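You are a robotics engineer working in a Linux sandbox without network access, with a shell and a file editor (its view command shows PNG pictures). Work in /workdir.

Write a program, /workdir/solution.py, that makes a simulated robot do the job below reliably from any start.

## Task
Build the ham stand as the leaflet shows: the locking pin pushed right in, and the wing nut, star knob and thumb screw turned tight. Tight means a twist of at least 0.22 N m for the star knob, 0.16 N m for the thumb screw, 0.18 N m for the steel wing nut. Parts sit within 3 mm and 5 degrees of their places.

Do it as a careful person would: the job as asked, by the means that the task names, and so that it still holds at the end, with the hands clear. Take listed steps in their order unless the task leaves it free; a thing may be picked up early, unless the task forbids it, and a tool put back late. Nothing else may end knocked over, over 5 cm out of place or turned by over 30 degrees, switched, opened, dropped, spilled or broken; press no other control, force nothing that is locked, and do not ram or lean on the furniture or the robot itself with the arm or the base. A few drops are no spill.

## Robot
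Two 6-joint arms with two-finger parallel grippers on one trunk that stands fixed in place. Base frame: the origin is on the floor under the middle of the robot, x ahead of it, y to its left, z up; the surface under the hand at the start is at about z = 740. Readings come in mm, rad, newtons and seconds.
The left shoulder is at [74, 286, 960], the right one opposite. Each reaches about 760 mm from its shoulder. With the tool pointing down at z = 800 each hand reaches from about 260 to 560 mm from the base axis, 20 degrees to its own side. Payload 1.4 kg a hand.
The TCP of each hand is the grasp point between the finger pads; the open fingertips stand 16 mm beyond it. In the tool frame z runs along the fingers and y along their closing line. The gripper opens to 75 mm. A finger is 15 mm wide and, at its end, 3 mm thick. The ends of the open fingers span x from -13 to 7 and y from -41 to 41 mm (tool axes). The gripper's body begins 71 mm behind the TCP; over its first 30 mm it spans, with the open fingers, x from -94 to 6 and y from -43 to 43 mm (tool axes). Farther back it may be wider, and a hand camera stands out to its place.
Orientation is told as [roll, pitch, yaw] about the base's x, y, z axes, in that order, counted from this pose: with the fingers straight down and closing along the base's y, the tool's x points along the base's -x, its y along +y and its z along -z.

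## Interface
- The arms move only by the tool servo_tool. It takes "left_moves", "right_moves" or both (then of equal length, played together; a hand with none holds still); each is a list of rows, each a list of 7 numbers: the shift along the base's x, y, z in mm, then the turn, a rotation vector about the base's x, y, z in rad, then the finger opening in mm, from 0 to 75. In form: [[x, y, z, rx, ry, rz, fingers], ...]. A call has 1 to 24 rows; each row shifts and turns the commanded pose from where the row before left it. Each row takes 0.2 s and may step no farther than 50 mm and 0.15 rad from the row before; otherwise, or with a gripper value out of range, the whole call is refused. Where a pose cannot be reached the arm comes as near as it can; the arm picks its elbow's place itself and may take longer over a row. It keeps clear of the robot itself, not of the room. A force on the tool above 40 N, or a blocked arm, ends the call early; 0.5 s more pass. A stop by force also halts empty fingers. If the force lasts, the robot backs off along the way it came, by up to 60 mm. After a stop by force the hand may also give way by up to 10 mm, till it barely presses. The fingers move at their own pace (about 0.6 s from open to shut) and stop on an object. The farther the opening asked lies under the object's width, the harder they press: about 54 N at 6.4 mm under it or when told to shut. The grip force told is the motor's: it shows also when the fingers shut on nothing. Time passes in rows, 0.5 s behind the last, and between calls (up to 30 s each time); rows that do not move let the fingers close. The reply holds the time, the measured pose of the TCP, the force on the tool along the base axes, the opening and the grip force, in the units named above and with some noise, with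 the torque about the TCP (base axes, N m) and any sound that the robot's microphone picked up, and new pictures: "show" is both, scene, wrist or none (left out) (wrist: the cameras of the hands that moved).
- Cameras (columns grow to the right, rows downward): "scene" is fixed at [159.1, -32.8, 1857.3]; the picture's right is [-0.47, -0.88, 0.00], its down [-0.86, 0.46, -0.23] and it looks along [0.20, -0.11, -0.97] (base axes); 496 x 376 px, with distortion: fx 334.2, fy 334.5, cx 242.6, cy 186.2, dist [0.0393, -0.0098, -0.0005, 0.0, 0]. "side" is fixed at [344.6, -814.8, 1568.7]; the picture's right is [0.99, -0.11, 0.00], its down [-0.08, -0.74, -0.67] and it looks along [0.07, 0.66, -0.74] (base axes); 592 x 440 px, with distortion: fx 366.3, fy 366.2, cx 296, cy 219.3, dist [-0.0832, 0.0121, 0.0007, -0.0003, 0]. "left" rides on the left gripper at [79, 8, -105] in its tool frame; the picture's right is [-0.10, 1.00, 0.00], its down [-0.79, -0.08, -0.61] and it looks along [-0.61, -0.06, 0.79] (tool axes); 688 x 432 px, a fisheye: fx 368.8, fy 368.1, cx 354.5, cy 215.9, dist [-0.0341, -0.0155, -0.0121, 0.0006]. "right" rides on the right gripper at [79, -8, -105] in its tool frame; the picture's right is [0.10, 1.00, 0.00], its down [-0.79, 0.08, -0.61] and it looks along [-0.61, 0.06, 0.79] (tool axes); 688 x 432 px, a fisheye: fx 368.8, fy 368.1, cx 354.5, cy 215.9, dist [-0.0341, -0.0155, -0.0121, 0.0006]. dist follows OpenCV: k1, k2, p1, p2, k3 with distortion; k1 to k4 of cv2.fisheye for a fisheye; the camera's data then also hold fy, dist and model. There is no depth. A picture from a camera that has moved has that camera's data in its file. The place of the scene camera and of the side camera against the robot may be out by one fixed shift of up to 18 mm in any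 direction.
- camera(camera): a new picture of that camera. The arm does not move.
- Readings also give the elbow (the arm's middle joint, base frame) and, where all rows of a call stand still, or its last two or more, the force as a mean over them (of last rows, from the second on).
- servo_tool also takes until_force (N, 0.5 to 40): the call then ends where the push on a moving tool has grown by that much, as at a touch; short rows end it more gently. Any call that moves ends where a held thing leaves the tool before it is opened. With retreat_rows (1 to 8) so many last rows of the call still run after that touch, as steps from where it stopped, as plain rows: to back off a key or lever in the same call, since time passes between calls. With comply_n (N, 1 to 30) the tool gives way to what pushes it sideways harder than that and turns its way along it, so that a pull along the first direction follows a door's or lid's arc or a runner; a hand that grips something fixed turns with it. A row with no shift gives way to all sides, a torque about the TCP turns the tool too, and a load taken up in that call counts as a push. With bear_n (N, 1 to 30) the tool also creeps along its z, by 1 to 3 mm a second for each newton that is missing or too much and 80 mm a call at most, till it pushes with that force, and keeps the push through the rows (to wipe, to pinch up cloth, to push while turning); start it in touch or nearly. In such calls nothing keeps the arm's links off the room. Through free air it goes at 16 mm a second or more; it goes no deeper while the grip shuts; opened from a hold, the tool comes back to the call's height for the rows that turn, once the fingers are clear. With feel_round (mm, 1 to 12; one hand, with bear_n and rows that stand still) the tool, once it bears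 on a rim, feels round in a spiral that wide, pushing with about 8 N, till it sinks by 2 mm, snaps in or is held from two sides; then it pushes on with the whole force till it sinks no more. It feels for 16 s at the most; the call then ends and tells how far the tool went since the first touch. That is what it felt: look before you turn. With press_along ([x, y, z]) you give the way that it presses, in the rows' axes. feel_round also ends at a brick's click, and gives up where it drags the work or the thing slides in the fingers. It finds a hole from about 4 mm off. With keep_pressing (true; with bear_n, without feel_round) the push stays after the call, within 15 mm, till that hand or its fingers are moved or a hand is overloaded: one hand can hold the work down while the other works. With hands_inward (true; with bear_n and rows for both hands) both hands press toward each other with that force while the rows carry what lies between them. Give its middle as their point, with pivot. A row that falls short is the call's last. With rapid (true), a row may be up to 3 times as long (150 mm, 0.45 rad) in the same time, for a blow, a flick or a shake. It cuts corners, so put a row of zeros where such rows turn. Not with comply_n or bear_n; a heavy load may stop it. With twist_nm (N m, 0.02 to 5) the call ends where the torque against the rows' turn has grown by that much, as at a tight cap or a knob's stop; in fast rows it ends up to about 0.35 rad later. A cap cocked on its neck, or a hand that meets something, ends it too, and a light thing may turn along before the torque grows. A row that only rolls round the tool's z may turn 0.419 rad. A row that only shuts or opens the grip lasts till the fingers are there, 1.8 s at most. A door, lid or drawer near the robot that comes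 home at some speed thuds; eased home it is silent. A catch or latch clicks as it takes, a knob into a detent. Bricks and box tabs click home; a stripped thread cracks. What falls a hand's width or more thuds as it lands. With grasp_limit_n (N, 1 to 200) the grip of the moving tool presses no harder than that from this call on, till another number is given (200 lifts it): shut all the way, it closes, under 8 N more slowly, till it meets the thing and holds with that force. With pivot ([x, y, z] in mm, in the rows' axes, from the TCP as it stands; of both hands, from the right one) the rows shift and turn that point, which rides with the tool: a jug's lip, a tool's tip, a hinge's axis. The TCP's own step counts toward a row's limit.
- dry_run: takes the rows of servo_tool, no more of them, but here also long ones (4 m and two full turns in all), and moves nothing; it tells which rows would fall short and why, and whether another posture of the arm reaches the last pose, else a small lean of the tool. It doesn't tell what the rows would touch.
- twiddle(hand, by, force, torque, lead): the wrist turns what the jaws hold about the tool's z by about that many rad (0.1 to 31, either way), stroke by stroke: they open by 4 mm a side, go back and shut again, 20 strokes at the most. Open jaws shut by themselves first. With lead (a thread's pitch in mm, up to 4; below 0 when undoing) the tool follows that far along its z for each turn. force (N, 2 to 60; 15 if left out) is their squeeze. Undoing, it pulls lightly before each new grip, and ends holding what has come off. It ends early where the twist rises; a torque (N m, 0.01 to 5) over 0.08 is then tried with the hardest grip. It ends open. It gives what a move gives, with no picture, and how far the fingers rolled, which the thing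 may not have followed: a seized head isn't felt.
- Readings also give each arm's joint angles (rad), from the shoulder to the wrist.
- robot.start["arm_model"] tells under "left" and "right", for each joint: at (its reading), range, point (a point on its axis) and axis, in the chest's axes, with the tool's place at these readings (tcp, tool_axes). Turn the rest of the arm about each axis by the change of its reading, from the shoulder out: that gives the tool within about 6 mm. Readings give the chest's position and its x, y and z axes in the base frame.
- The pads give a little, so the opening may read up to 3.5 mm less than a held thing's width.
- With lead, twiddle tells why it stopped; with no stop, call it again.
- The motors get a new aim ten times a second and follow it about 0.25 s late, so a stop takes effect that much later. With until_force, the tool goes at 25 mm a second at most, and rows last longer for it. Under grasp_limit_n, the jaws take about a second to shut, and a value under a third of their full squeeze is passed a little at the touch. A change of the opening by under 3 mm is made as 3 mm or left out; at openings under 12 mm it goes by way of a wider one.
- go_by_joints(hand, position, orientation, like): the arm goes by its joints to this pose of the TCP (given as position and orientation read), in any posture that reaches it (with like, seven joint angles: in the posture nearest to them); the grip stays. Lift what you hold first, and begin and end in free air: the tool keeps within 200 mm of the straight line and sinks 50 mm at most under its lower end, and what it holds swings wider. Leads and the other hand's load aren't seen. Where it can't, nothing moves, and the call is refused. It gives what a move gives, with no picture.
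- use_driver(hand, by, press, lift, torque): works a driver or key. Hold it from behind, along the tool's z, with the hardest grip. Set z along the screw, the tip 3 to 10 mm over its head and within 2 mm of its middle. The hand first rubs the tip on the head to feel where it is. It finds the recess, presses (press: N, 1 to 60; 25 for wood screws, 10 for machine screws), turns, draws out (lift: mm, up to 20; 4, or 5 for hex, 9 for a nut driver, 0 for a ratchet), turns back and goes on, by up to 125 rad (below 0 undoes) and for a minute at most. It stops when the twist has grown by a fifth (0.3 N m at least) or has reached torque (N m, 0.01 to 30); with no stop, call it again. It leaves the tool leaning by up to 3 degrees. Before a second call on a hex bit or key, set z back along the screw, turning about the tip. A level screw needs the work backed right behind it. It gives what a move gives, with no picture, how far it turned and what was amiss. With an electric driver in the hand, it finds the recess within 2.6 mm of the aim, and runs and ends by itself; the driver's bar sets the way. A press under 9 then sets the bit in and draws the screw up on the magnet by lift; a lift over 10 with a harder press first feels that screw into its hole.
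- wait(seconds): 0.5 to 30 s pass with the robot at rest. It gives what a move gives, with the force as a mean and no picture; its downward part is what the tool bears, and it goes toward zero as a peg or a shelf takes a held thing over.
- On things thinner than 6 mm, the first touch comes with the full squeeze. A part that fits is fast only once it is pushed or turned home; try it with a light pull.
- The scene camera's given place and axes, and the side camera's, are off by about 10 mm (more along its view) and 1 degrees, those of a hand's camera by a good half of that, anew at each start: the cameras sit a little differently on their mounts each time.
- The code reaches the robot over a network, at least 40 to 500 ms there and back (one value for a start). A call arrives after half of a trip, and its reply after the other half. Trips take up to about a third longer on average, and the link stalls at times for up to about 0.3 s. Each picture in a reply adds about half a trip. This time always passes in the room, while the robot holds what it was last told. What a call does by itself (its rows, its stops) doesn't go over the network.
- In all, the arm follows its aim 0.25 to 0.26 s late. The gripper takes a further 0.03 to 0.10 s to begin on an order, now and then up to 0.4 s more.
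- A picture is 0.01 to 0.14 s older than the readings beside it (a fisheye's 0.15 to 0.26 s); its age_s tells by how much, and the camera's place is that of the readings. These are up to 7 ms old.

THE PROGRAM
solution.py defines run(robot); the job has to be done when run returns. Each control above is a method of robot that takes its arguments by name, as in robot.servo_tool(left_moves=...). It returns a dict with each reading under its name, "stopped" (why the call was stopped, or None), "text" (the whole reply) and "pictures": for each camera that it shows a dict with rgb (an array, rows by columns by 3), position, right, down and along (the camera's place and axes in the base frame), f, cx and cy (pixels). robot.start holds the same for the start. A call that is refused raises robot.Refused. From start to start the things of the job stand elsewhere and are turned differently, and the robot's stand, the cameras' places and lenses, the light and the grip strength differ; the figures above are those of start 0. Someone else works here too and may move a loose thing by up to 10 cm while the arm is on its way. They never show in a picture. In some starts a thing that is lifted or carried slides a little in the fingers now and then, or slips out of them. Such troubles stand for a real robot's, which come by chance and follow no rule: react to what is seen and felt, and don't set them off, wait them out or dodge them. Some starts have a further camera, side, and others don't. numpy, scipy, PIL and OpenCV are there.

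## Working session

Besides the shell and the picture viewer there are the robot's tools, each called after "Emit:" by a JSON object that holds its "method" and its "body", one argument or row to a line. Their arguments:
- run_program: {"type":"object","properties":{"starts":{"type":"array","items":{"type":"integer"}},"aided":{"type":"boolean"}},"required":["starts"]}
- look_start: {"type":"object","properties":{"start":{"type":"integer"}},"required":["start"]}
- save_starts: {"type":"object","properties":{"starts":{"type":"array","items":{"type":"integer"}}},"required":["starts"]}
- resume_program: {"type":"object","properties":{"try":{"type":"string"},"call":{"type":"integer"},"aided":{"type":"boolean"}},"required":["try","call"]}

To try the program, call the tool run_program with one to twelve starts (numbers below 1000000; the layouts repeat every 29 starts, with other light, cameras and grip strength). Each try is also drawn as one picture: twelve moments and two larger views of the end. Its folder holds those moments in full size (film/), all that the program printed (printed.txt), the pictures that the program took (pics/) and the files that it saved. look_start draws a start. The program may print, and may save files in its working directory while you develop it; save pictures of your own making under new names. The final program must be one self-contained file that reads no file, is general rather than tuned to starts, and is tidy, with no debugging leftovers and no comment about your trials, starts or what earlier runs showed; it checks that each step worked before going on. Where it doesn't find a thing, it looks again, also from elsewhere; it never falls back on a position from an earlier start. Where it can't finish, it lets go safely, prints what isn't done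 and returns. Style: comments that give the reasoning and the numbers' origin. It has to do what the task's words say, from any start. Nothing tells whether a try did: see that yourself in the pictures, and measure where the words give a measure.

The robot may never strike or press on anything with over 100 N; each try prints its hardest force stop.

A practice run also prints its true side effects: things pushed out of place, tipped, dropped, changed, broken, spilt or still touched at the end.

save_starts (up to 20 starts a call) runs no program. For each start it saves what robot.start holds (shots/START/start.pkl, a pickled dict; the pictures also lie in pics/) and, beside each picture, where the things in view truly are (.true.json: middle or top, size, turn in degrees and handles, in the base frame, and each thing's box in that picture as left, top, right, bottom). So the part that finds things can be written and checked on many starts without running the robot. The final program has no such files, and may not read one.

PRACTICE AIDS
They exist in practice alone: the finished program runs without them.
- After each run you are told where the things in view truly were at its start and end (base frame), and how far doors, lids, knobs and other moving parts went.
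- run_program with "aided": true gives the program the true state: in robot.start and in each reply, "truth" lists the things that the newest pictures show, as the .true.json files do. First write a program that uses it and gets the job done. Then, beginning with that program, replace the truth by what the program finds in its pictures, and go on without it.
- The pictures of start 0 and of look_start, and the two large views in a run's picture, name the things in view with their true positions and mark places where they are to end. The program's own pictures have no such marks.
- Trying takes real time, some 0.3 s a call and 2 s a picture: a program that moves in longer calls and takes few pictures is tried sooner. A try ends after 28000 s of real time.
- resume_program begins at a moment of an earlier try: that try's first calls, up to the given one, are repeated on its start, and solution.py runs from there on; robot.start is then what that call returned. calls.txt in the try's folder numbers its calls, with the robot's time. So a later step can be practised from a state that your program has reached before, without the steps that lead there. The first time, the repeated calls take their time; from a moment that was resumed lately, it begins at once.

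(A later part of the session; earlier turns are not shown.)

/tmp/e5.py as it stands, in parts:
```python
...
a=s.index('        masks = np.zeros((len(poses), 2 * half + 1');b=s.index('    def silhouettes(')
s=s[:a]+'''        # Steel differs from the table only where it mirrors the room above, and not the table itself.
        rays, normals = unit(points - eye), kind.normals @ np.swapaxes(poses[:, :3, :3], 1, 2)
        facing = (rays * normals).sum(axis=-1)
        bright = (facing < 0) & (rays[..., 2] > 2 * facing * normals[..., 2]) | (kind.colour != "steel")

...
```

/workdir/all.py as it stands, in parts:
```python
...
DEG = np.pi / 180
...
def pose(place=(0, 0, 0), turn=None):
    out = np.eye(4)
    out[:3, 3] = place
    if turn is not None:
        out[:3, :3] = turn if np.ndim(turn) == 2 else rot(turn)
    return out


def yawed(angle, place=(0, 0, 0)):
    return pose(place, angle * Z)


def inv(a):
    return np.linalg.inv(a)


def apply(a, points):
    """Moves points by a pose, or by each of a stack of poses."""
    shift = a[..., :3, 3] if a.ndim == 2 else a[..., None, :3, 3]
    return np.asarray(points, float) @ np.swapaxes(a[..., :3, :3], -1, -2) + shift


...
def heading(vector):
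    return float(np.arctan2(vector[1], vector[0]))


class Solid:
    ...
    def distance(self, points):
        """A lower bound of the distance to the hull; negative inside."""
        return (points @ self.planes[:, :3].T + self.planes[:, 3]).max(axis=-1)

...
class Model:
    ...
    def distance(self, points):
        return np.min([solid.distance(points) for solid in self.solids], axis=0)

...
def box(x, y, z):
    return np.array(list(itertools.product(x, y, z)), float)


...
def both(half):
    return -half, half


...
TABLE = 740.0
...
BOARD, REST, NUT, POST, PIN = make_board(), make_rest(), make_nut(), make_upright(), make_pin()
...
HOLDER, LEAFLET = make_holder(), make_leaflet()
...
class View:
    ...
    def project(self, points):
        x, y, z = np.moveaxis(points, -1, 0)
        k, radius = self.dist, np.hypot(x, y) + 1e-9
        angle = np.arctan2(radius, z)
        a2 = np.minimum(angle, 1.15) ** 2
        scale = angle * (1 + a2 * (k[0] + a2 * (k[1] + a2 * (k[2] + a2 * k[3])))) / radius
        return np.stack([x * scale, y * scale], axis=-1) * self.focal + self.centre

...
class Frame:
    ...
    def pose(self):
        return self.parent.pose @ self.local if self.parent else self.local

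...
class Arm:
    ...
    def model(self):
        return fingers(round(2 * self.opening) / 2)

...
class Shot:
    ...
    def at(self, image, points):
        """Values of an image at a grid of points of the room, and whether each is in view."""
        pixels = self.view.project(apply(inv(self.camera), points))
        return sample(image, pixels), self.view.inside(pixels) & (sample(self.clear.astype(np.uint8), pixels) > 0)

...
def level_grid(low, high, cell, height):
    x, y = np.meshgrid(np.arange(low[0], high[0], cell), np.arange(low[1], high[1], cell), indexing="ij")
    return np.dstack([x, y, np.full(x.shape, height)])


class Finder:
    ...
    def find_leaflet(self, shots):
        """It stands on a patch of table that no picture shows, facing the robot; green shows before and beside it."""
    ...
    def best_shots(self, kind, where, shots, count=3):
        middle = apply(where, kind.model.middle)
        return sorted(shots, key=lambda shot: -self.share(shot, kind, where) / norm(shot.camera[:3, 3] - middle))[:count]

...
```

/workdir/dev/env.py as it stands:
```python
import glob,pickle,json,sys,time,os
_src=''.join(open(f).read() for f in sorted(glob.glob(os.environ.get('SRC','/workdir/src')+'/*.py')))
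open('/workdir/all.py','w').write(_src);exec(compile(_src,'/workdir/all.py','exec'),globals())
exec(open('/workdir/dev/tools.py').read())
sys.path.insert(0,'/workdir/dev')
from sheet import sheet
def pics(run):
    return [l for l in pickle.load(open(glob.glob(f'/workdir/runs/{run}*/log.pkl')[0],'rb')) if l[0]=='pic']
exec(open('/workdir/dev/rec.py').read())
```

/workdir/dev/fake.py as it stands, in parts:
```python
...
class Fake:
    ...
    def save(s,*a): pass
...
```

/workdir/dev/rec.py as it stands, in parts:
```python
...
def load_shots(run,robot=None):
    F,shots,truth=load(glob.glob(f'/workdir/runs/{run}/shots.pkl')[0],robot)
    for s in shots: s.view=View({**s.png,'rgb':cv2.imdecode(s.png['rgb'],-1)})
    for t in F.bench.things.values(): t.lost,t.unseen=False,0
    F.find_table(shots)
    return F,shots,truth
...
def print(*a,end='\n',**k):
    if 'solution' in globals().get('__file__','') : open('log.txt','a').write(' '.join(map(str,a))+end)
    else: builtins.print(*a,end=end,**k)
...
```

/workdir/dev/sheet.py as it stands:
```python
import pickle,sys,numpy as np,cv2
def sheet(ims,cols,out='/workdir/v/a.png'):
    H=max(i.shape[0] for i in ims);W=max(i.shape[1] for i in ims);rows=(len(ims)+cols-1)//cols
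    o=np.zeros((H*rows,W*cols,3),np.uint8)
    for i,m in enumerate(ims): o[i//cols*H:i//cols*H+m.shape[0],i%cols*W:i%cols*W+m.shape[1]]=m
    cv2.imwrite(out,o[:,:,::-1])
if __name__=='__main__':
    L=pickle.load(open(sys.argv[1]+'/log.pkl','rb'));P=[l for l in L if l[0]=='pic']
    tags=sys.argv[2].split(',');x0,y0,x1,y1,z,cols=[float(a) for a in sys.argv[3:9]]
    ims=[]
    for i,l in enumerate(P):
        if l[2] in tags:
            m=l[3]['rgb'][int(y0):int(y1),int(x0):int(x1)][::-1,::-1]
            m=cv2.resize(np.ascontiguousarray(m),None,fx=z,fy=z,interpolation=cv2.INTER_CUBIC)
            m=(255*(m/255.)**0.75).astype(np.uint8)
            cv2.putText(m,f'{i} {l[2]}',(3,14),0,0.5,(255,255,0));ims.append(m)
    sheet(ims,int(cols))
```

```bash
cd /workdir; grep -n -i "leaflet" src/*.py | cut -c1-220; cat src/g_search.py
```

```text
src/b_parts.py:176:def make_leaflet():
src/b_parts.py:179:    return Kind("leaflet", "steel", [Solid(np.vstack([foot, top]))], 8.0)
src/b_parts.py:184:HOLDER, LEAFLET = make_holder(), make_leaflet()
src/g_search.py:113:        self.find_leaflet(shots)
src/g_search.py:133:        sizes = np.bincount(patches[patches > 0])  # board and leaflet may cut the green in two
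src/g_search.py:139:    def find_leaflet(self, shots):
src/g_search.py:156:            self.bench.add(LEAFLET).lay(where, 8, 0.03)
src/l_job.py:5:# In the leaflet's order.


# ------------------------------------------------------------------ finding things

def ramp(values, low, high):
    return ((values - low) / (high - low)).clip(0, 1)


class Shot:
    """A picture with the state of the arm that took it, kept for searching."""

    def __init__(self, arm, view):
        self.arm, self.view, self.state = arm, view, (arm.motors, arm.slack)
        hand = inv(arm.camera.local)
        self.screens = [(arm.model, hand, 1.5), (PALM, hand, 1.5)]
        self.clear = ~(self.cover(*self.screens[0][:2]) | self.cover(*self.screens[1][:2]))
        self.camera = arm.camera.pose

    @contextlib.contextmanager
    def revisit(self):
        """Thinks of the arm as it stood for this picture."""
        arm = self.arm
        now, (arm.motors, arm.slack) = (arm.motors, arm.slack), self.state
        arm.shake()
        yield
        arm.motors, arm.slack = now
        arm.shake()

    def cover(self, model, seen):
        """The pixels that a model covers, with a rim of 3 px."""
        mask = np.zeros(self.view.rgb.shape[:2], np.uint8)
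        for solid in model.solids:
            ends = solid.points[[edge[:2] for edge in solid.edges]]
            points = apply(seen, np.linspace(ends[:, 0], ends[:, 1], 9).reshape(-1, 3))
            points = points[points[:, 2] > 5]
            if len(points):
                cv2.fillConvexPoly(mask, cv2.convexHull(self.view.project(points).astype(np.int32)), 1)
        return cv2.dilate(mask, np.ones((7, 7), np.uint8)) > 0

    def at(self, image, points):
        """Values of an image at a grid of points of the room, and whether each is in view."""
        pixels = self.view.project(apply(inv(self.camera), points))
        return sample(image, pixels), self.view.inside(pixels) & (sample(self.clear.astype(np.uint8), pixels) > 0)

    def colours(self, green):
        """How wooden, steely and dark each pixel is against the table's green.

        Red over green exceeds the table's by 0.15 on steel and 0.45 on wood;
        green over blue by 0.4 on wood; the knob is a third as bright.
        """
        light, red, yellow = np.moveaxis(self.view.channels - green, 2, 0)
        wood = ramp(red, 0.15, 0.3) * ramp(yellow, 0.05, 0.2)
        dark = ramp(-light, 0.6, 0.95) * (1 - wood)
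        return {"wood": wood, "dark": dark, "steel": ramp(red, 0.04, 0.11) * (1 - wood) * (1 - dark)}


def level_grid(low, high, cell, height):
    x, y = np.meshgrid(np.arange(low[0], high[0], cell), np.arange(low[1], high[1], cell), indexing="ij")
    return np.dstack([x, y, np.full(x.shape, height)])


class Finder:
    """Searches the table for things by colour and shape, and confirms them by their edges."""

    # Inward swing, reach, pitch and inward turn of the hand for a round of pictures. Together
    # they show each spot of the table at least twice; 1000 mm up the hand passes over everything.
    ROUND = [(60, 300, 0, -70), (45, 250, 10, -35), (25, 380, 10, 10), (-15, 350, 10, 105),
             (0, 300, 10, -20), (-15, 350, 0, -70)]

    def __init__(self, bench):
        self.bench, self.green = bench, {}

    def station(self, arm, swing, reach, pitch, turn, height=1000):
        yaw = -arm.side * swing * DEG
        place = (60 + reach * np.cos(yaw), 300 * arm.side + reach * np.sin(yaw), height)
        return arm.solve(tool_pose(place, yaw, pitch * DEG) @ yawed(arm.side * turn * DEG))[0]

    def park(self, arm):
        goal = self.station(arm, -22, 220, 10, 0, 1020)
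        if abs(arm.joints - goal).max() > 0.1:
            self.bench.travel(arm, goal)

    def round(self):
        shots = []
        for arm in self.bench.arms:
            self.park(self.bench.other(arm))
            for station in self.ROUND:
                with contextlib.suppress(Trouble):
                    self.bench.travel(arm, self.station(arm, *station), 0, 15)  # shut fingers hide the least
                    shots.append(Shot(arm, arm.look()))
        return shots

    def calibrate(self):
        """Finds the board and learns the arms' errors from it; gives the pictures."""
        bench, shots = self.bench, self.round()
        self.find_table(shots)
        self.find_board(shots)
        for arm in bench.arms[::-1]:
            self.park(bench.other(arm))
            for _ in range(5):
                with contextlib.suppress(Trouble):
                    bench.travel(arm, self.telling_view(arm))
                    view = arm.look()
                    bench.observe(arm, view, bench.things[BOARD])
                    shots.append(Shot(arm, view))
        for shot in shots:
            with shot.revisit():
                shot.camera = shot.arm.camera.pose
        self.find_table(shots)
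        return shots

    def survey(self, shots):
        self.find_leaflet(shots)
        for kind in (HOLDER, ARM, POST, PIN, RING, REST, KNOB, NUT, SCREW):
            if not self.find(kind, shots) and kind is POST:  # it is too tall to go lower without knowing where
                raise Trouble("the upright is not found")
        self.bench.floor = FLOOR

    def find_table(self, shots):
        """The table's colour in each camera, and where that colour ends."""
        grid = level_grid((100, -900), (1100, 900), 8, TABLE)
        votes = np.zeros(grid.shape[:2])
        for arm in self.bench.arms:
            seen = [(shot, *shot.at(shot.view.channels, grid)) for shot in shots if shot.arm is arm]
            # Nothing else there has so little red in it as the table.
            middle = (abs(grid[..., :2] - (450, 0)) < (250, 450)).all(axis=-1)
            colours = np.vstack([values[ok & middle] for _, values, ok in seen])
            self.green[arm] = np.median(colours[colours[:, 1] < np.percentile(colours[:, 1], 60)], axis=0)
            for shot, values, ok in seen:
                votes += ok * np.where(abs(values - self.green[arm])[..., 1:].max(axis=-1) < 0.07, 1, -1)
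        # Narrow bits of green elsewhere are worn away; the 16 mm that this takes off the top are given back, less 6.
        patches = cv2.connectedComponents(cv2.erode((votes > 0).astype(np.uint8), np.ones((5, 5), np.uint8)))[1]
        sizes = np.bincount(patches[patches > 0])  # board and leaflet may cut the green in two
        cells = grid[sizes[patches] > 0.1 * sizes.max()]
        middle, size, angle = cv2.minAreaRect(np.float32(cells[:, :2]))
        corners = cv2.boxPoints((middle, (size[0] + 20, size[1] + 20), angle))
        self.bench.top = Solid([(*corner, z) for corner in corners for z in (0, 2000)])

    def find_leaflet(self, shots):
        """It stands on a patch of table that no picture shows, facing the robot; green shows before and beside it."""
        grid, board = level_grid((100, -900), (1100, 900), 8, TABLE), self.bench.things[BOARD]
        free = np.zeros(grid.shape[:2])
        for shot in shots:
            values, ok = shot.at(shot.view.channels, grid)
            free = np.maximum(free, ok & (abs(values - self.green[shot.arm])[..., 1:].max(axis=-1) < 0.07))
        free[BOARD.model.distance(apply(inv(board.pose), grid + 10 * Z)) < 8] = 0.5
        found = []
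        for yaw in np.arange(-135, -45, 2) * DEG:
            x, y, _ = np.moveaxis(apply(yawed(-yaw), level_grid((-320, -320), (321, 321), 8, 0)), -1, 0)
            inside = (abs(x) < 206) & (y > 4) & (y < 190)
            before, beside = (abs(x) < 210) & (abs(y + 12) < 10), (abs(abs(x) - 225) < 12) & (abs(y - 40) < 50)
            scores = cv2.filter2D(free, -1, sum(sign * part / part.sum() for sign, part in ((-2, inside), (1, before), (1, beside))))
            found.append((scores.max(), yawed(yaw, grid.reshape(-1, 3)[scores.argmax()])))
        score, where = max(found, key=lambda entry: entry[0])
        if score > 1:  # of 2
            self.bench.add(LEAFLET).lay(where, 8, 0.03)

    def find_board(self, shots):
        bench = self.bench
        guess = self.candidates(BOARD, self.paint(BOARD, shots))[0][1]
        shots = sorted(shots, key=lambda shot: -self.share(shot, BOARD, guess))
        # Before they are calibrated, the cameras are up to 20 mm and some degrees off.
        ends = [self.weigh(BOARD, guess @ turn, shots, [10, 10, 8, 0.03, 0.03, 0.04]) for turn in BOARD.alike]
        board = bench.add(BOARD)
        bench.table.blur([15, 15, 0, 0, 0, 0.04], guess)
        board.lay(max(ends, key=lambda end: end[0])[1], 0.1, 0.0005)
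        count = 0
        for shot in shots:
            if self.share(shot, BOARD, board.pose) > 0.3:
                with shot.revisit():
                    count += bench.observe(shot.arm, shot.view, board, 0.5, shot.screens)
        if count < 3:
            raise Trouble("the board is not found")

    def telling_view(self, arm):
        """Link angles that show the board and at which the arm's pose is least sure."""
        bench, board = self.bench, self.bench.things[BOARD]
        joints = bench.rng.uniform([-0.4, -0.8, 0.7, -0.6, 0.6, -1.8], [1.1, 1.0, 2.4, 1.4, 2.5, 1.8], (3000, 6))
        tools = forward(arm.side, joints)[0]
        seen = apply(inv(tools @ arm.camera.local), board.middle[None])[:, 0]
        # The middle of the picture's free half lies 16 degrees above its centre.
        good = (unit(seen) @ (0, -0.28, 0.96) > 0.95) & (seen[:, 2] < 480) & (tools[:, 0, 3] < 520)
        joints = joints[good & (arm.solve(tools)[1] > 0.08)][:60]
        joints = joints[bench.clearance(arm, joints, arm.opening) > 20]
        if not len(joints):
            raise Trouble("no view of the board")
        doubts = []
        for angles in joints:
            slopes = arm.features(angles, np.sign(arm.joints - angles))[:, :-6]
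            doubt = slopes @ bench.belief.covariance[arm.slot, arm.slot][:-6, :-6] @ slopes.T
            lever = np.diag([1, 1, 1, 150, 150, 150]) @ jacobian(arm.side, angles)
            doubts.append(np.trace(lever @ doubt @ lever.T))
        return joints[np.argmax(doubts)]

    def viewpoints(self, arm, points, used=(), rise=55 * DEG, ignore=(), others=(None,)):
        """(cost, link angles) of the best place for a camera to see some points from, if there is one.

        It is near, about rise above level, far in angle from the camera places already used,
        and clear of the other arm at each of some link angles and openings.
        """
        bench, rng, count, middle = self.bench, self.bench.rng, 9000, np.mean(points, axis=0)
        high, around = rng.normal(rise, 0.3, count).clip(0.1, 1.5), rng.uniform(0, 2 * np.pi, count)
        ways = np.column_stack([np.cos(high) * np.cos(around), np.cos(high) * np.sin(around), np.sin(high)])
        least = 130 + 1.2 * np.linalg.norm(points - middle, axis=1).max()
        distance = least + rng.exponential(60, count)
        right = unit(np.cross(ways, rng.normal(size=(count, 3))))
        cameras = np.tile(np.eye(4), (count, 1, 1))
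        # The part of the picture that the fingers leave free lies 17 degrees above its centre.
        cameras[:, :3, :3] = np.stack([right, np.cross(right, ways), -ways], axis=-1) @ rot(-17 * DEG * X)
        cameras[:, :3, 3] = middle + ways * distance[:, None]
        joints, reach = arm.solve(cameras @ inv(arm.camera.local))
        costs = (distance - least) / 60 + 2 * abs(high - rise) + 0.05 / reach.clip(0.01) + 0.3 * abs(joints - arm.joints).max(axis=1)
        for place in used:
            costs += 4 * (ways @ unit(place - middle)).clip(0) ** 4
        order = [k for k in np.argsort(costs) if reach[k] > 0.08]
        other = bench.other(arm)
        screens = [(thing.model, thing.pose) for thing in bench.things.values() if thing not in ignore]
        screens.append((hand_body(round(other.opening)), other.pose))
        links, best = LINK_SHARES @ forward(other.side, other.joints)[1], (np.inf, None)
        while order and costs[order[0]] < best[0]:
            free, order = np.array(order[:200]), order[200:]
            for posture in others:
                free = free[bench.clearance(arm, joints[free], 0, others=posture) > 22] if len(free) else free
            for k in free[costs[free] < best[0]]:
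                eye = cameras[k, :3, 3]
                hidden = np.any([model.hides(apply(inv(where), eye), apply(inv(where), points)) for model, where in screens], axis=0)
                behind = (cdist(np.linspace(eye, middle, 12), links) < LINK_RADII).any()
                best = min(best, (costs[k] + 8 * max(hidden.mean(), behind), joints[k]), key=lambda entry: entry[0])
        return best

    def close_looks(self, points, count, ignore=(), rise=50 * DEG, before=()):
        """Pictures of some points from near by, each from another side than those before."""
        bench, shots = self.bench, []
        for _ in range(count + 2):
            used = [shot.camera[:3, 3] for shot in (*before, *shots)]
            options = [(*self.viewpoints(arm, points, used, rise, ignore), arm) for arm in bench.arms if not arm.held]
            _, joints, arm = min(options, key=lambda option: option[0])
            with contextlib.suppress(Trouble):
                if joints is not None:
                    self.park(bench.other(arm))
                    bench.travel(arm, joints, 0)
                    view = arm.look()
                    bench.scan(arm, view, ())
                    shots.append(Shot(arm, view))
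            if len(shots) == count:
                break
        return shots

    def locate(self, thing):
        """Makes sure of where a loose thing lies: it looks where the thing was, then round there, then all over the table."""
        was, wrong, floor = thing.middle, [], self.bench.floor
        if not thing.lost and self.confirm(thing):
            return
        for near in [was[2] > TABLE, False] * 2:  # a thing that has never been seen has no place to look at
            # Till the thing is found the hands keep above its full height.
            for arm in self.bench.arms:
                self.park(arm)
            self.bench.floor = max(floor, TABLE + min(2 * thing.model.radius, 190))
            try:
                shots = self.close_looks(was + box(both(80), both(80), (0,)), 3, (thing,), 65 * DEG) if near else self.round()
            finally:
                self.bench.floor = floor
            for _ in range(2):
                if self.find(thing.kind, shots, was[:2] + [[-220], [220]] if near else None, wrong):
                    if self.confirm(thing):
                        return
                    wrong.append(thing.middle)
        raise Trouble(f"the {thing.kind.name} is not found")

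    def confirm(self, thing):
        """Close looks tell whether a thing is about where it is believed to be, and how it lies there."""
        kind = thing.kind
        shots = self.close_looks(apply(thing.pose, kind.skin), 2, (thing,))
        reach = kind.model.radius + 20
        if not self.find(kind, shots, thing.middle[:2] + [[-reach], [reach]], believed=[thing.pose]):
            return False
        if kind is POST:  # its cross hole shows only from low down
            foot = kind.skin[kind.skin[:, 2] < 40]
            shots += self.close_looks(apply(thing.pose, foot), 1, (thing,), 20 * DEG)
        evidence, count = np.zeros(len(kind.alike)), 0
        for shot in shots:
            with shot.revisit():
                count += self.bench.observe(shot.arm, shot.view, thing)
                evidence += [self.bench.fit(shot.arm, shot.view, thing, turn=turn).evidence for turn in kind.alike]
        note('confirm', kind.name, count, len(shots), evidence.round(1))
        if evidence.argmax():
            thing.lay(thing.pose @ kind.alike[evidence.argmax()], 2, 2 / kind.model.radius)
        return count >= min(len(shots), 2)

    def share(self, shot, kind, where):
        return shot.at(shot.view.channels, apply(where, kind.skin)[None])[1].mean()

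    def best_shots(self, kind, where, shots, count=3):
        middle = apply(where, kind.model.middle)
        return sorted(shots, key=lambda shot: -self.share(shot, kind, where) / norm(shot.camera[:3, 3] - middle))[:count]

    def paint(self, kind, shots):
        """For each picture, where it has a thing's colour, and where that counts: what a known thing explains says nothing."""
        images = {}
        for shot in shots:
            colours = shot.colours(self.green[shot.arm])
            known = np.zeros(shot.clear.shape, np.float32)
            for other in self.bench.others(kind):
                covered = shot.cover(other.model, inv(shot.camera) @ other.pose)
                known = np.maximum(known, covered * (colours["wood"] if other.kind.colour == "wood" else 1))
            images[shot] = np.dstack([colours[kind.colour], 1 - known]).astype(np.float32)
        return images

    def read(self, shot, image, grid):
        """A painted picture's colour at some points, and how far it counts: not where they are seen against floor or wall."""
        (values, ok), eye = shot.at(image, grid), shot.camera[:3, 3]
        behind = eye + (grid - eye) * (TABLE - eye[2]) / (grid[..., 2:] - eye[2]).clip(max=-1)
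        return values[..., 0], values[..., 1] * (ok & (self.bench.top.distance(behind) < 0))

    def candidates(self, kind, images, area=None):
        """Poses at which the thing's colour fills its cross-sections and ends at their rims, best first."""
        bounds = np.percentile(self.bench.top.points[:, :2], (0, 100), axis=0)
        low, high = bounds if area is None else np.clip(area, *bounds)
        cell = float(np.clip(kind.model.radius / 18, 2.5, 8))
        pad = int((kind.model.radius + 30) / cell)
        yaws = np.linspace(0, 2 * np.pi, int(np.clip(kind.model.radius / 2, 24, 72)), endpoint=False)
        rng, found = np.random.default_rng(0), []
        for rest in kind.rests + kind.perches:
            rest = shifted(rest, -apply(rest, kind.model.middle) * (1, 1, 0))
            levels = []
            for height in np.percentile(apply(rest, kind.skin)[:, 2], [15, 50, 85]) - 1:
                grid, total, weight = level_grid(low, high, cell, height), 0.02, 0.3
                for shot, image in images.items():
                    colour, trust = self.read(shot, image, grid)
                    trust *= 300 ** 2 / ((grid - shot.camera[:3, 3]) ** 2).sum(axis=-1)
                    total, weight = total + trust * colour, weight + trust
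                local = level_grid((-pad * cell,) * 2, (pad * cell,) * 2, cell, height)
                inside = kind.model.gap(apply(inv(rest), local)) < 1.5
                away = cv2.distanceTransform((~inside).astype(np.uint8), cv2.DIST_L2, 3) * cell
                rim = (away > cell) & (away < 8 + 2 * cell)
                levels.append((np.pad((total / weight) ** 1.5, 2 * pad, constant_values=0.2).astype(np.float32),
                               [rng.permutation(local[part])[:70] for part in (inside, rim)]))
            # Only spots with much of the colour about them are worth all the turns.
            size = 2 * int(0.4 * kind.model.radius / cell) + 3
            dense = cv2.blur(sum(level for level, _ in levels), (size, size))[2 * pad:-2 * pad, 2 * pad:-2 * pad]
            dense -= 0.7 * cv2.blur(dense, (3 * size, 3 * size))
            i, j = np.unravel_index(np.argsort(-dense, axis=None)[:2500], dense.shape)
            scores = np.zeros((len(yaws), len(i)))
            for score, yaw in zip(scores, yaws):
                for level, parts in levels:
                    for sign, points in zip((1, -1), parts):
                        steps = np.round(apply(yawed(yaw), points)[:, :2] / cell).astype(int) + 2 * pad
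                        cells = (i * level.shape[1] + j)[:, None] + steps @ (level.shape[1], 1)
                        score += sign * level.ravel()[cells].mean(axis=1) / len(levels)
            for _ in range(5):
                k, n = np.unravel_index(scores.argmax(), scores.shape)
                found.append((scores[k, n], yawed(yaws[k], grid[i[n], j[n]] * (1, 1, 0)) @ rest))
                near = np.hypot(i - i[n], j - j[n]) * cell < 0.3 * kind.model.radius + 8
                scores[np.outer(self.twins(kind, rest, yaws, yaws[k]) | kind.small, near)] = -1
        return sorted(found, key=lambda entry: -entry[0])

    def overlaps(self, kind, poses, shot, image, cell, reach):
        """How well the outlines of some poses cover the thing's colour in a picture (0 to 1), for each shift on the table.

        Gives also the share of each pose that the picture shows.
        """
        eye, middle, points = shot.camera[:3, 3], apply(poses[0], kind.model.middle), apply(poses, kind.cloud)
        shown = np.ones(points.shape[:2], bool)
        for other in self.bench.others(kind):
            back = inv(other.pose)
            shown[shown] = ~other.model.hides(apply(back, eye), apply(back, points[shown]))
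        # Outline and colour are both cast onto the level through the thing's middle.
        flat = eye + (points - eye) * (middle[2] - eye[2]) / (points[..., 2:] - eye[2]).clip(max=-20)
        cells = ((flat - middle)[..., :2] / cell).round().astype(int).clip(-60, 60)
        half = abs(cells).max() + 6
        size = (half + reach + 0.5) * cell
        colour, trust = self.read(shot, image, level_grid(middle[:2] - size + cell / 2, middle[:2] + size, cell, middle[2]))
        # Steel differs from the table only where it mirrors the room above, and not the table itself.
        rays, normals = unit(points - eye), kind.normals @ np.swapaxes(poses[:, :3, :3], 1, 2)
        facing = (rays * normals).sum(axis=-1)
        bright = (facing < 0) & (rays[..., 2] > 2 * facing * normals[..., 2]) | (kind.colour != "steel")

        def draw(some):
            masks = np.zeros((len(poses), 2 * half + 1, 2 * half + 1), np.float32)
            masks[(np.nonzero(some)[0], *(cells[some] + half).T)] = 1
            return np.array([cv2.morphologyEx(mask, cv2.MORPH_CLOSE, np.ones((3, 3))) for mask in masks])
        masks, halos = draw(shown & bright), np.array([cv2.dilate(mask, np.ones((13, 13))) - mask for mask in draw(shown)])
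        common, own, stray = (np.tensordot(shapes, sliding_window_view(layer, shapes.shape[1:]), ((1, 2), (2, 3)))
                              for shapes, layer in ((masks, trust * colour), (masks, trust), (halos, trust * colour)))
        return common / (own + stray + 5), shown.mean(axis=1) * own[:, reach, reach] / (masks.sum(axis=(1, 2)) + 1)

    def silhouettes(self, kind, guess, images):
        """Poses near a guess whose outlines match the pictures, best first."""
        cell, found = kind.model.radius / 14, []
        reach, slip = int(6 + 8 / cell), 2 * round(4 / cell) + 1  # the cameras' places disagree by up to 4 mm
        yaws, shots = np.arange(0, 360, 10) * DEG, self.best_shots(kind, guess, images, 4)
        for rest in kind.rests + kind.perches:
            rest = shifted(rest, -apply(rest, kind.model.middle) * (1, 1, 0))
            poses = np.array([yawed(yaw, apply(guess, kind.model.middle) * (1, 1, 0)) @ rest for yaw in yaws])
            total, weight = 0, 0.2
            for shot in shots:
                maps, shares = self.overlaps(kind, poses, shot, images[shot], cell, reach)
                maps = 0.9 * maximum_filter(maps, (1, slip, slip)) + 0.1 * maps
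                total, weight = total + maps * shares[:, None, None], weight + shares[:, None, None]
            scores = total / weight
            for _ in range(2):
                k, i, j = np.unravel_index(scores.argmax(), scores.shape)
                found.append((scores[k, i, j], shifted(poses[k], cell * np.array([i - reach, j - reach, 0]))))
                scores[self.twins(kind, rest, yaws, yaws[k])] = 0
        least = max(0.3, 0.75 * max(score for score, _ in found))
        return [(score, where) for score, where in found if score > least]

    def twins(self, kind, rest, yaws, yaw):
        """Which turns of a thing on the table are much the same as this one."""
        twins = [yawed(yaw) @ rest @ turn @ inv(rest) for turn in kind.same]
        return np.any([abs(wrap(yaws - heading(twin[:3, 0]))) < 0.7 for twin in twins if twin[2, 2] > 0.9], axis=0)

    def vacant(self, kind, where):
        """Whether a pose leaves the known things their room."""
        skin = apply(where, kind.skin)
        return all((other.model.gap(apply(inv(other.pose), skin)) < -3).mean() < 0.1 for other in self.bench.others(kind))

    def weigh(self, kind, where, shots, sigma=None):
        """Fits a guess in the three best pictures; gives the evidence and the mean of the fitted poses."""
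        middle = apply(where, kind.model.middle)
        size = max(kind.model.radius / 70, 1)
        root = adjoint(inv(where) @ pose(middle)) * (sigma or [3 * size, 3 * size, 1.5, 0.012, 0.012, 0.12 / size])
        fits = []
        for shot in self.best_shots(kind, where, shots):
            back = inv(shot.camera)
            screens = shot.screens + [(other.model, back @ other.pose, -0.3) for other in self.bench.others(kind)]
            fits.append(Fit(shot.view, kind.model, back @ where, root @ root.T, screens))
        weights = np.array([max(fit.evidence, 0) + 1e-3 for fit in fits])
        moved = where @ from_twist(weights @ [fit.twist for fit in fits] / weights.sum())
        turn = rotvec(moved[:3, :3] @ where[:3, :3].T)[2]
        where = shifted(turned(where, middle, turn * Z), (apply(moved, kind.model.middle) - middle) * (1, 1, 0))
        return sum(fit.evidence for fit in fits) / max(sum(fit.count for fit in fits), 10), where

    def find(self, kind, shots, area=None, wrong=(), believed=()):
        """Looks for a thing in some pictures, except at places known to be wrong, and if it is there believes so."""
        if not shots:
            return False
        images, tried = self.paint(kind, shots), list(wrong)
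        # Colour and edges together score 0.7 or more on a small thing and under 0.4 elsewhere; on a big one over 0.3 and under 0.15.
        best, answer, self.log = 0.45 if kind.small else 0.2, None, []
        candidates = self.candidates(kind, images, area)
        for score, guess in [(max(candidates[0][0], 0.05), where) for where in believed] + candidates[:12 if kind.small else None]:
            place = apply(guess, kind.model.middle)
            if score < 0.05 or any(norm((place - other)[:2]) < 12 for other in tried) or (kind.small and best > 0.65):
                continue
            if kind.small:  # cross-sections tell where it is, but not how it lies
                tried.append(place)
                guesses = self.silhouettes(kind, guess, images)
            else:
                guesses = [(score, guess)] * bool(score > 0.5 * candidates[0][0])
            for (score, guess), turn in itertools.product(guesses, kind.alike):
                evidence, where = self.weigh(kind, guess @ turn, shots)
                self.log.append((kind, score, evidence, where))
                if evidence + score > best and self.vacant(kind, where):
                    best, answer = evidence + score, where
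        if answer is not None:
            self.bench.add(kind).lay(answer, 3, min(4 / kind.model.radius, 0.15))
        return answer is not None
```

```bash
cd /workdir; sed -n 170,190p src/b_parts.py; cat dev/s2.py; tail -5 /tmp/s2.out | cut -c1-160; grep -n "def load_shots" -A22 dev/*.py | cut -c1-200 | head -40
```

```text
def make_holder():
    holes = [Solid(box((-81, -49), both(16), (5, 45))), Solid(bore(4.4, (7, 45), (70, 0)))]
    return Kind("holder", "wood", [Solid(box(both(95), both(40), (0, 45)), holes)], 3.0, alike=[HALF_TURN])


def make_leaflet():
    """Origin under the middle of its lower edge; it leans back along y. Made 12 mm too big, as it is only kept clear of."""
    foot, top = box(both(222), (-12, 205), (0, 8)), box(both(222), (180, 205), (275,))
    return Kind("leaflet", "steel", [Solid(np.vstack([foot, top]))], 8.0)


BOARD, REST, NUT, POST, PIN = make_board(), make_rest(), make_nut(), make_upright(), make_pin()
ARM, KNOB, RING, SCREW = make_arm(), make_knob(), make_ring(), make_screw()
HOLDER, LEAFLET = make_holder(), make_leaflet()

# ------------------------------------------------------------------ the hand
# A finger, measured on its silhouette: at each z of the tool its back edge
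# and its thickness. Its front edge is straight, at x = 7, and its inner face
# draws back by 3 mm from tip to root.

from env import *
from multiprocessing import Pool
ORDER=(LEAFLET,HOLDER,ARM,POST,PIN,RING,REST,KNOB,NUT,SCREW)
def one(k):
    F,shots,truth=load_shots(f'02[678]_start{k}');B=F.bench;t0=time.process_time();info={}
    cache=f'/workdir/dev/cache/{k}.pkl';old=pickle.load(open(cache,'rb')) if os.path.exists(cache) else {}
    for kind in ORDER:
        if KINDS and kind.name not in KINDS and kind.name in old: B.add(kind).lay(old[kind.name],3,.1)
        elif kind is LEAFLET: F.find_leaflet(shots);info[kind]=[]
        else: F.find(kind,shots);info[kind]=sorted(F.log,key=lambda e:-e[1]-e[2])
    pickle.dump({kk.name:t.pose for kk,t in B.things.items()},open(cache,'wb'))
    P=[(t,truth[TRUE_NAMES.get(t.kind.name,t.kind.name)]) for t in B.things.values() if TRUE_NAMES.get(t.kind.name,t.kind.name) in truth]
    a=np.array([t.middle[0]+1j*t.middle[1] for t,_ in P]);b=np.array([u['centre'][0]+1j*u['centre'][1] for _,u in P]);w=np.array([t.kind is not LEAFLET for t,_ in P])*1.
    for _ in range(8):
        ca,cb=w@a/w.sum(),w@b/w.sum();r=w@((b-cb)*np.conj(a-ca));r/=abs(r)+1e-9;d=(a-ca)*r+cb-b;w=1/(1+abs(d)**2/4)
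    out=[]
    def off(kind,where):
        u=truth[TRUE_NAMES.get(kind.name,kind.name)];m=apply(where,kind.model.middle);return np.hypot(abs(((m[0]+1j*m[1])-ca)*r+cb-complex(*u["centre"][:2])),m[2]-u['centre'][2])
    for kind,log in info.items():
        log=sorted(log,key=lambda e:-e[1]-e[2]);t=B.things.get(kind);u=truth[TRUE_NAMES.get(kind.name,kind.name)]
        dy=t and wrap((heading(t.pose[:3,0])+np.angle(r))/DEG-u['yaw']-30*(kind is KNOB),{KNOB:60,POST:90,NUT:180,SCREW:180,RING:180}.get(kind,360))
        if not t or off(kind,t.pose)>(20 if kind is LEAFLET else 7) or abs(dy)>(35 if kind is NUT else 8):
            out.append(f'{kind.name} dy {dy or 0:.0f} '+' '.join(f'({s:.2f} {e:.2f} {off(kind,wh):.0f})' for _,s,e,wh in log[:4]))
        elif KINDS and log: out.append(f'ok {log[0][1]:.2f} {log[0][2]:.2f}')
    return f'{k} {time.process_time()-t0:.0f}s {np.abs(B.top.planes[:,3]).round()[:4]} '+' | '.join(out)
KINDS=[a for a in sys.argv[1:] if not a.isdigit()]
if __name__=='__main__':
    os.makedirs('cache',exist_ok=True)
    with Pool(2) as p:
        for s in p.imap(one,[int(a) for a in sys.argv[1:] if a.isdigit()] or range(29)): print(s,flush=True)
24 22s [ 192.  752.    0. 2000.] ok 0.53 0.37 | ok 0.71 0.44 | ok 0.48 0.22 | ok 0.77 0.40 | ok 0.50 0.39
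25 21s [ 190.  715.    0. 2000.] ok 0.51 0.29 | ok 0.60 0.26 | ok 0.53 0.23 | ok 0.80 0.20 | ok 0.47 0.26
26 23s [ 195.  801.    0. 2000.] ok 0.48 0.34 | ok 0.62 0.24 | ok 0.45 0.26 | ok 0.63 0.30 | ok 0.65 0.13
27 21s [ 242.  750.    0. 2000.] ok 0.51 0.31 | ok 0.70 0.36 | ok 0.54 0.25 | ok 0.68 0.43 | ok 0.69 0.34
28 21s [ 242.  654.    0. 2000.] ok 0.47 0.42 | ok 0.68 0.26 | ok 0.59 0.32 | ok 0.76 0.27 | ok 0.73 0.16
dev/rec.py:63:def load_shots(run,robot=None):
dev/rec.py-64-    F,shots,truth=load(glob.glob(f'/workdir/runs/{run}/shots.pkl')[0],robot)
dev/rec.py-65-    for s in shots: s.view=View({**s.png,'rgb':cv2.imdecode(s.png['rgb'],-1)})
dev/rec.py-66-    for t in F.bench.things.values(): t.lost,t.unseen=False,0
dev/rec.py-67-    F.find_table(shots)
dev/rec.py-68-    return F,shots,truth
dev/rec.py-69-def tilt_err(a,b): return np.round(np.r_[(a[:3,3]-b[:3,3]),rotvec(a[:3,:3]@b[:3,:3].T)/DEG],1)
dev/rec.py-70-def check(obj,tag):
dev/rec.py-71-    robot=obj.bench.left.robot
dev/rec.py-72-    if isinstance(robot,Replay): return
dev/rec.py-73-    obj.ckcall=len(robot.log)-1+robot.base;dump(obj,f'ck_{tag}.pkl');print('== ck',tag,'call',obj.ckcall)
dev/rec.py-74-def tr(robot,kind):
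dev/rec.py-75-    t=robot.truth.get(TRUE_NAMES.get(kind.name,kind.name));b=robot.truth['stand board']
dev/rec.py-76-    return t and f"{kind.name} in board {apply(inv(yawed(b['yaw']*DEG,(*b['centre'][:2],740))),t['centre']).round(1)} yaw {wrap(t['yaw']-b['yaw'],360):.0f} tilt {t['tilt']} foot {t['foot
dev/rec.py-77-def all_kinds(): return {k.name:k for k in globals().values() if isinstance(k,Kind)}
dev/rec.py-78-class _P(pickle.Pickler):
dev/rec.py-79-    def persistent_id(s,o):
dev/rec.py-80-        if isinstance(o,Kind): return ('kind',o.name)
dev/rec.py-81-        if isinstance(o,Model):
dev/rec.py-82-            for k in all_kinds().values():
dev/rec.py-83-                if k.model is o: return ('model',k.name)
dev/rec.py-84-        if isinstance(o,(Recorder,Replay)): return ('robot',0)
dev/rec.py-85-        if isinstance(o,type) and globals().get(o.__name__) is o and o.__module__==Kind.__module__: return ('class',o.__name__)
```

```bash
cd /workdir; export OMP_NUM_THREADS=1; cat > /tmp/t3.py <<'E'
import sys; sys.path.insert(0,'/workdir/dev')
from env import *
from multiprocessing import Pool
def fl(self, shots, under, inner):
        grid, board = level_grid((100, -900), (1100, 900), 8, TABLE), self.bench.things[BOARD]
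        free = np.zeros(grid.shape[:2])
        for shot in shots:
            values, ok = shot.at(shot.view.channels, grid)
            free = np.maximum(free, ok & (abs(values - self.green[shot.arm])[..., 1:].max(axis=-1) < 0.07))
        m=BOARD.model.distance(apply(inv(board.pose), grid + 10 * Z)) < 8
        f2=free.copy();free[m] = under; f2[m]=inner
        found = []
        for yaw in np.arange(-135, -45, 2) * DEG:
            x, y, _ = np.moveaxis(apply(yawed(-yaw), level_grid((-320, -320), (321, 321), 8, 0)), -1, 0)
            inside = (abs(x) < 206) & (y > 4) & (y < 190)
            before, beside = (abs(x) < 210) & (abs(y + 12) < 10), (abs(abs(x) - 225) < 12) & (abs(y - 40) < 50)
            scores = cv2.filter2D(free, -1, sum(sign * part / part.sum() for sign, part in ((1, before), (1, beside))))+cv2.filter2D(f2,-1,-2*inside/inside.sum())
            found.append((scores.max(), yawed(yaw, grid.reshape(-1, 3)[scores.argmax()])))
        return max(found, key=lambda entry: entry[0])
def one(k):
    F,shots,truth=load_shots(f'02[678]_start{k}');B=F.bench
    b=truth['stand board'];Tb=yawed(b['yaw']*DEG,(*b['centre'][:2],740));l=truth['leaflet']
    Tl=yawed(l['yaw']*DEG,(*l['centre'][:2],740))@pose((0,-97,0))
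    Tl=B.things[BOARD].pose@inv(Tb)@Tl
    gap=lambda w: LEAFLET.model.distance(apply(inv(w)@B.things[BOARD].pose,BOARD.skin)).min()
    out=f'{k} truegap {gap(Tl):.0f}'
    for u in ((.5,.5),(1,1),(.5,5)):
        s,w=fl(F,shots,*u);d=inv(Tl)@w
        out+=f' | {s:.2f} {d[0,3]:.0f} {d[1,3]:.0f} {heading(d[:3,0])/DEG:.0f} gap {gap(w):.0f}'
    return out
with Pool(2) as p:
    for s in p.imap(one,range(29)): print(s,flush=True)
E
python /tmp/t3.py 2>&1 | tail -30
```

```text
0 truegap 52 | 2.00 0 2 -1 gap 57 | 2.00 0 2 -1 gap 57 | 2.00 0 2 -1 gap 57
1 truegap 87 | 1.93 -1 3 0 gap 89 | 1.93 -1 3 0 gap 89 | 1.93 -1 3 0 gap 89
2 truegap 102 | 1.85 -8 -2 1 gap 106 | 1.85 -8 -2 1 gap 106 | 1.85 -8 -2 1 gap 106
3 truegap 110 | 1.98 -3 -0 2 gap 102 | 1.98 -3 -0 2 gap 102 | 1.98 -3 -0 2 gap 102
4 truegap 114 | 1.94 1 3 1 gap 113 | 1.94 1 3 1 gap 113 | 1.94 1 3 1 gap 113
5 truegap 115 | 1.94 2 8 1 gap 125 | 1.94 2 8 1 gap 125 | 1.94 2 8 1 gap 125
6 truegap 104 | 1.90 -2 0 -1 gap 102 | 1.90 -2 0 -1 gap 102 | 1.90 -2 0 -1 gap 102
7 truegap 105 | 1.95 -6 5 0 gap 110 | 1.95 -6 5 0 gap 110 | 1.95 -6 5 0 gap 110
8 truegap 48 | 1.82 3 -6 4 gap 27 | 1.82 3 -6 4 gap 27 | 1.82 3 -6 4 gap 27
9 truegap 148 | 1.79 3 -8 4 gap 153 | 1.79 3 -8 4 gap 153 | 1.79 3 -8 4 gap 153
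10 truegap 59 | 1.93 -7 4 1 gap 59 | 1.93 -7 4 1 gap 59 | 1.93 -7 4 1 gap 59
11 truegap 36 | 1.80 0 -5 4 gap 45 | 1.80 0 -5 4 gap 45 | 1.80 0 -5 4 gap 45
12 truegap 53 | 1.89 -1 2 5 gap 73 | 1.89 -1 2 5 gap 73 | 1.89 -1 2 5 gap 73
13 truegap 32 | 1.96 0 -0 2 gap 25 | 1.96 0 -0 2 gap 25 | 1.96 0 -0 2 gap 25
14 truegap 66 | 1.83 0 -8 5 gap 77 | 1.83 0 -8 5 gap 77 | 1.83 0 -8 5 gap 77
15 truegap 9 | 1.62 -3 4 1 gap 10 | 1.75 -12 -28 -5 gap -6 | 1.62 -3 4 1 gap 10
16 truegap 117 | 1.85 -7 2 -1 gap 120 | 1.85 -7 2 -1 gap 120 | 1.85 -7 2 -1 gap 120
17 truegap 51 | 1.92 1 -0 3 gap 39 | 1.92 1 -0 3 gap 39 | 1.92 1 -0 3 gap 39
18 truegap 114 | 1.70 7 -12 5 gap 83 | 1.70 7 -12 5 gap 83 | 1.70 7 -12 5 gap 83
19 truegap 22 | 1.98 -8 -2 -0 gap 21 | 1.98 -8 -2 -0 gap 21 | 1.98 -8 -2 -0 gap 21
20 truegap 111 | 1.91 -2 2 2 gap 107 | 1.91 -2 2 2 gap 107 | 1.91 -2 2 2 gap 107
21 truegap 69 | 1.98 -1 1 1 gap 66 | 1.98 -1 1 1 gap 66 | 1.98 -1 1 1 gap 66
22 truegap 137 | 1.85 3 -11 4 gap 140 | 1.85 3 -11 4 gap 140 | 1.85 3 -11 4 gap 140
23 truegap 16 | 1.67 1 -3 3 gap 11 | 1.68 1 -3 3 gap 11 | 1.67 1 -3 3 gap 11
24 truegap 50 | 1.76 -1 -6 4 gap 61 | 1.76 -1 -6 4 gap 61 | 1.76 -1 -6 4 gap 61
25 truegap 52 | 1.85 5 0 3 gap 58 | 1.85 5 0 3 gap 58 | 1.85 5 0 3 gap 58
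26 truegap 122 | 1.89 7 -2 3 gap 104 | 1.89 7 -2 3 gap 104 | 1.89 7 -2 3 gap 104
27 truegap 95 | 1.85 2 -6 4 gap 99 | 1.85 2 -6 4 gap 99 | 1.85 2 -6 4 gap 99
28 truegap 156 | 1.92 -0 -4 -0 gap 152 | 1.92 -0 -4 -0 gap 152 | 1.92 -0 -4 -0 gap 152
```

```bash
cd /workdir; export OMP_NUM_THREADS=1; python - <<'E'
import sys; sys.path.insert(0,'/workdir/dev')
from env import *
F,shots,truth=load_shots('02[678]_start15');print(truth['leaflet'])
F.find_leaflet(shots); L=F.bench.things[LEAFLET]
best=F.best_shots(LEAFLET,L.pose,shots,4)
ims=[]
for s in best:
    im=s.view.rgb.copy()
    for P in (box(both(210),(0,),(0,)),box(both(210),(194,),(265,))):
        px=s.view.project(apply(inv(s.camera)@L.pose,np.linspace(P[0],P[-1],30)))
        for p in px: cv2.circle(im,tuple(int(v) for v in p),1,(255,0,0),-1)
    ims.append(im)
from PIL import Image
Image.fromarray(np.vstack([np.hstack(ims[:2]),np.hstack(ims[2:])])).save('/workdir/v/a.png')
E
sed -n 1,60p src/b_parts.py
```

```text
{'name': 'leaflet', 'centre': [797.0, -44.0, 873.0], 'size': [420.0, 193.0, 265.0], 'yaw': -88.0, 'tilt': 0, 'foot_top_z': [740.0, 1005.0]}


# ------------------------------------------------------------------ the parts
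# All sizes were measured on close pictures of the parts, to about 0.3 mm.

TABLE = 740.0
HALF_TURN = yawed(np.pi)
UPRIGHT = np.eye(4)


def on_table(model, where):
    return shifted(where, Z * (TABLE - apply(where, model.corners)[:, 2].min()))


class Kind:
    """What is known of a part before it is seen.

    rests: the ways it can lie on the table; stands: the ways to put it down, if these are others;
    perches: the ways it stands in the holder.
    same: turns that leave it as it is; alike: turns that change it little.
    pinches: (middle, closing line, width) of the places to take it by, then any points that the pads must cover.
    weight: in N, from its volume; the arms' sag under it agrees.
    """

    def __init__(self, name, colour, solids, step, rests=(UPRIGHT,), stands=(), perches=(),
                 same=(), alike=(), pinches=(), weight=0.0):
        self.name, self.colour, self.model, self.weight = name, colour, Model(solids, step), weight
        self.same, self.alike, self.pinches = [np.eye(4), *same], [np.eye(4), *alike], pinches
        self.rests = [on_table(self.model, rest) for rest in rests]
        self.stands = [on_table(self.model, stand @ turn) for stand in stands or rests for turn in self.same]
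        self.perches = [pose(Z * (TABLE + height)) for height in perches]
        cells = np.unique((self.model.points / 5).round(), axis=0, return_index=True)[1]
        self.skin, self.small = self.model.points[cells], bool(self.model.radius < 60)
        # Points all over its surface, a fifteenth of its radius apart.
        step = self.model.radius / 15
        grid = self.model.middle + step * box(*[range(-15, 16)] * 3)
        self.cloud = grid[abs(self.model.gap(grid) + 0.25 * step) < 0.6 * step]
        self.normals = unit(np.transpose([self.model.gap(self.cloud + 0.3 * axis) - self.model.gap(self.cloud - 0.3 * axis)
                                          for axis in (X, Y, Z)]))

    def settled(self, where):
        """The rest that it falls to when it is let go at a pose."""
        up = max((where[:3, :3] @ (rest @ turn)[2, :3] for rest in self.rests for turn in self.same), key=lambda up: up[2])
        fall = unit(np.cross(up, Z)) * np.arccos(min(up[2], 1))
        return on_table(self.model, turned(where, apply(where, self.model.middle), fall))


def lying(axis, degrees=90):
    return pose(turn=axis * degrees * DEG)


def mirrored(outline):
    return [(-x, z) for x, z in outline]


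def bore(radius, z, centre=(0, 0)):
    return lathe([(radius, z[0]), (radius, z[1])], centre, 16)


def make_board():
```

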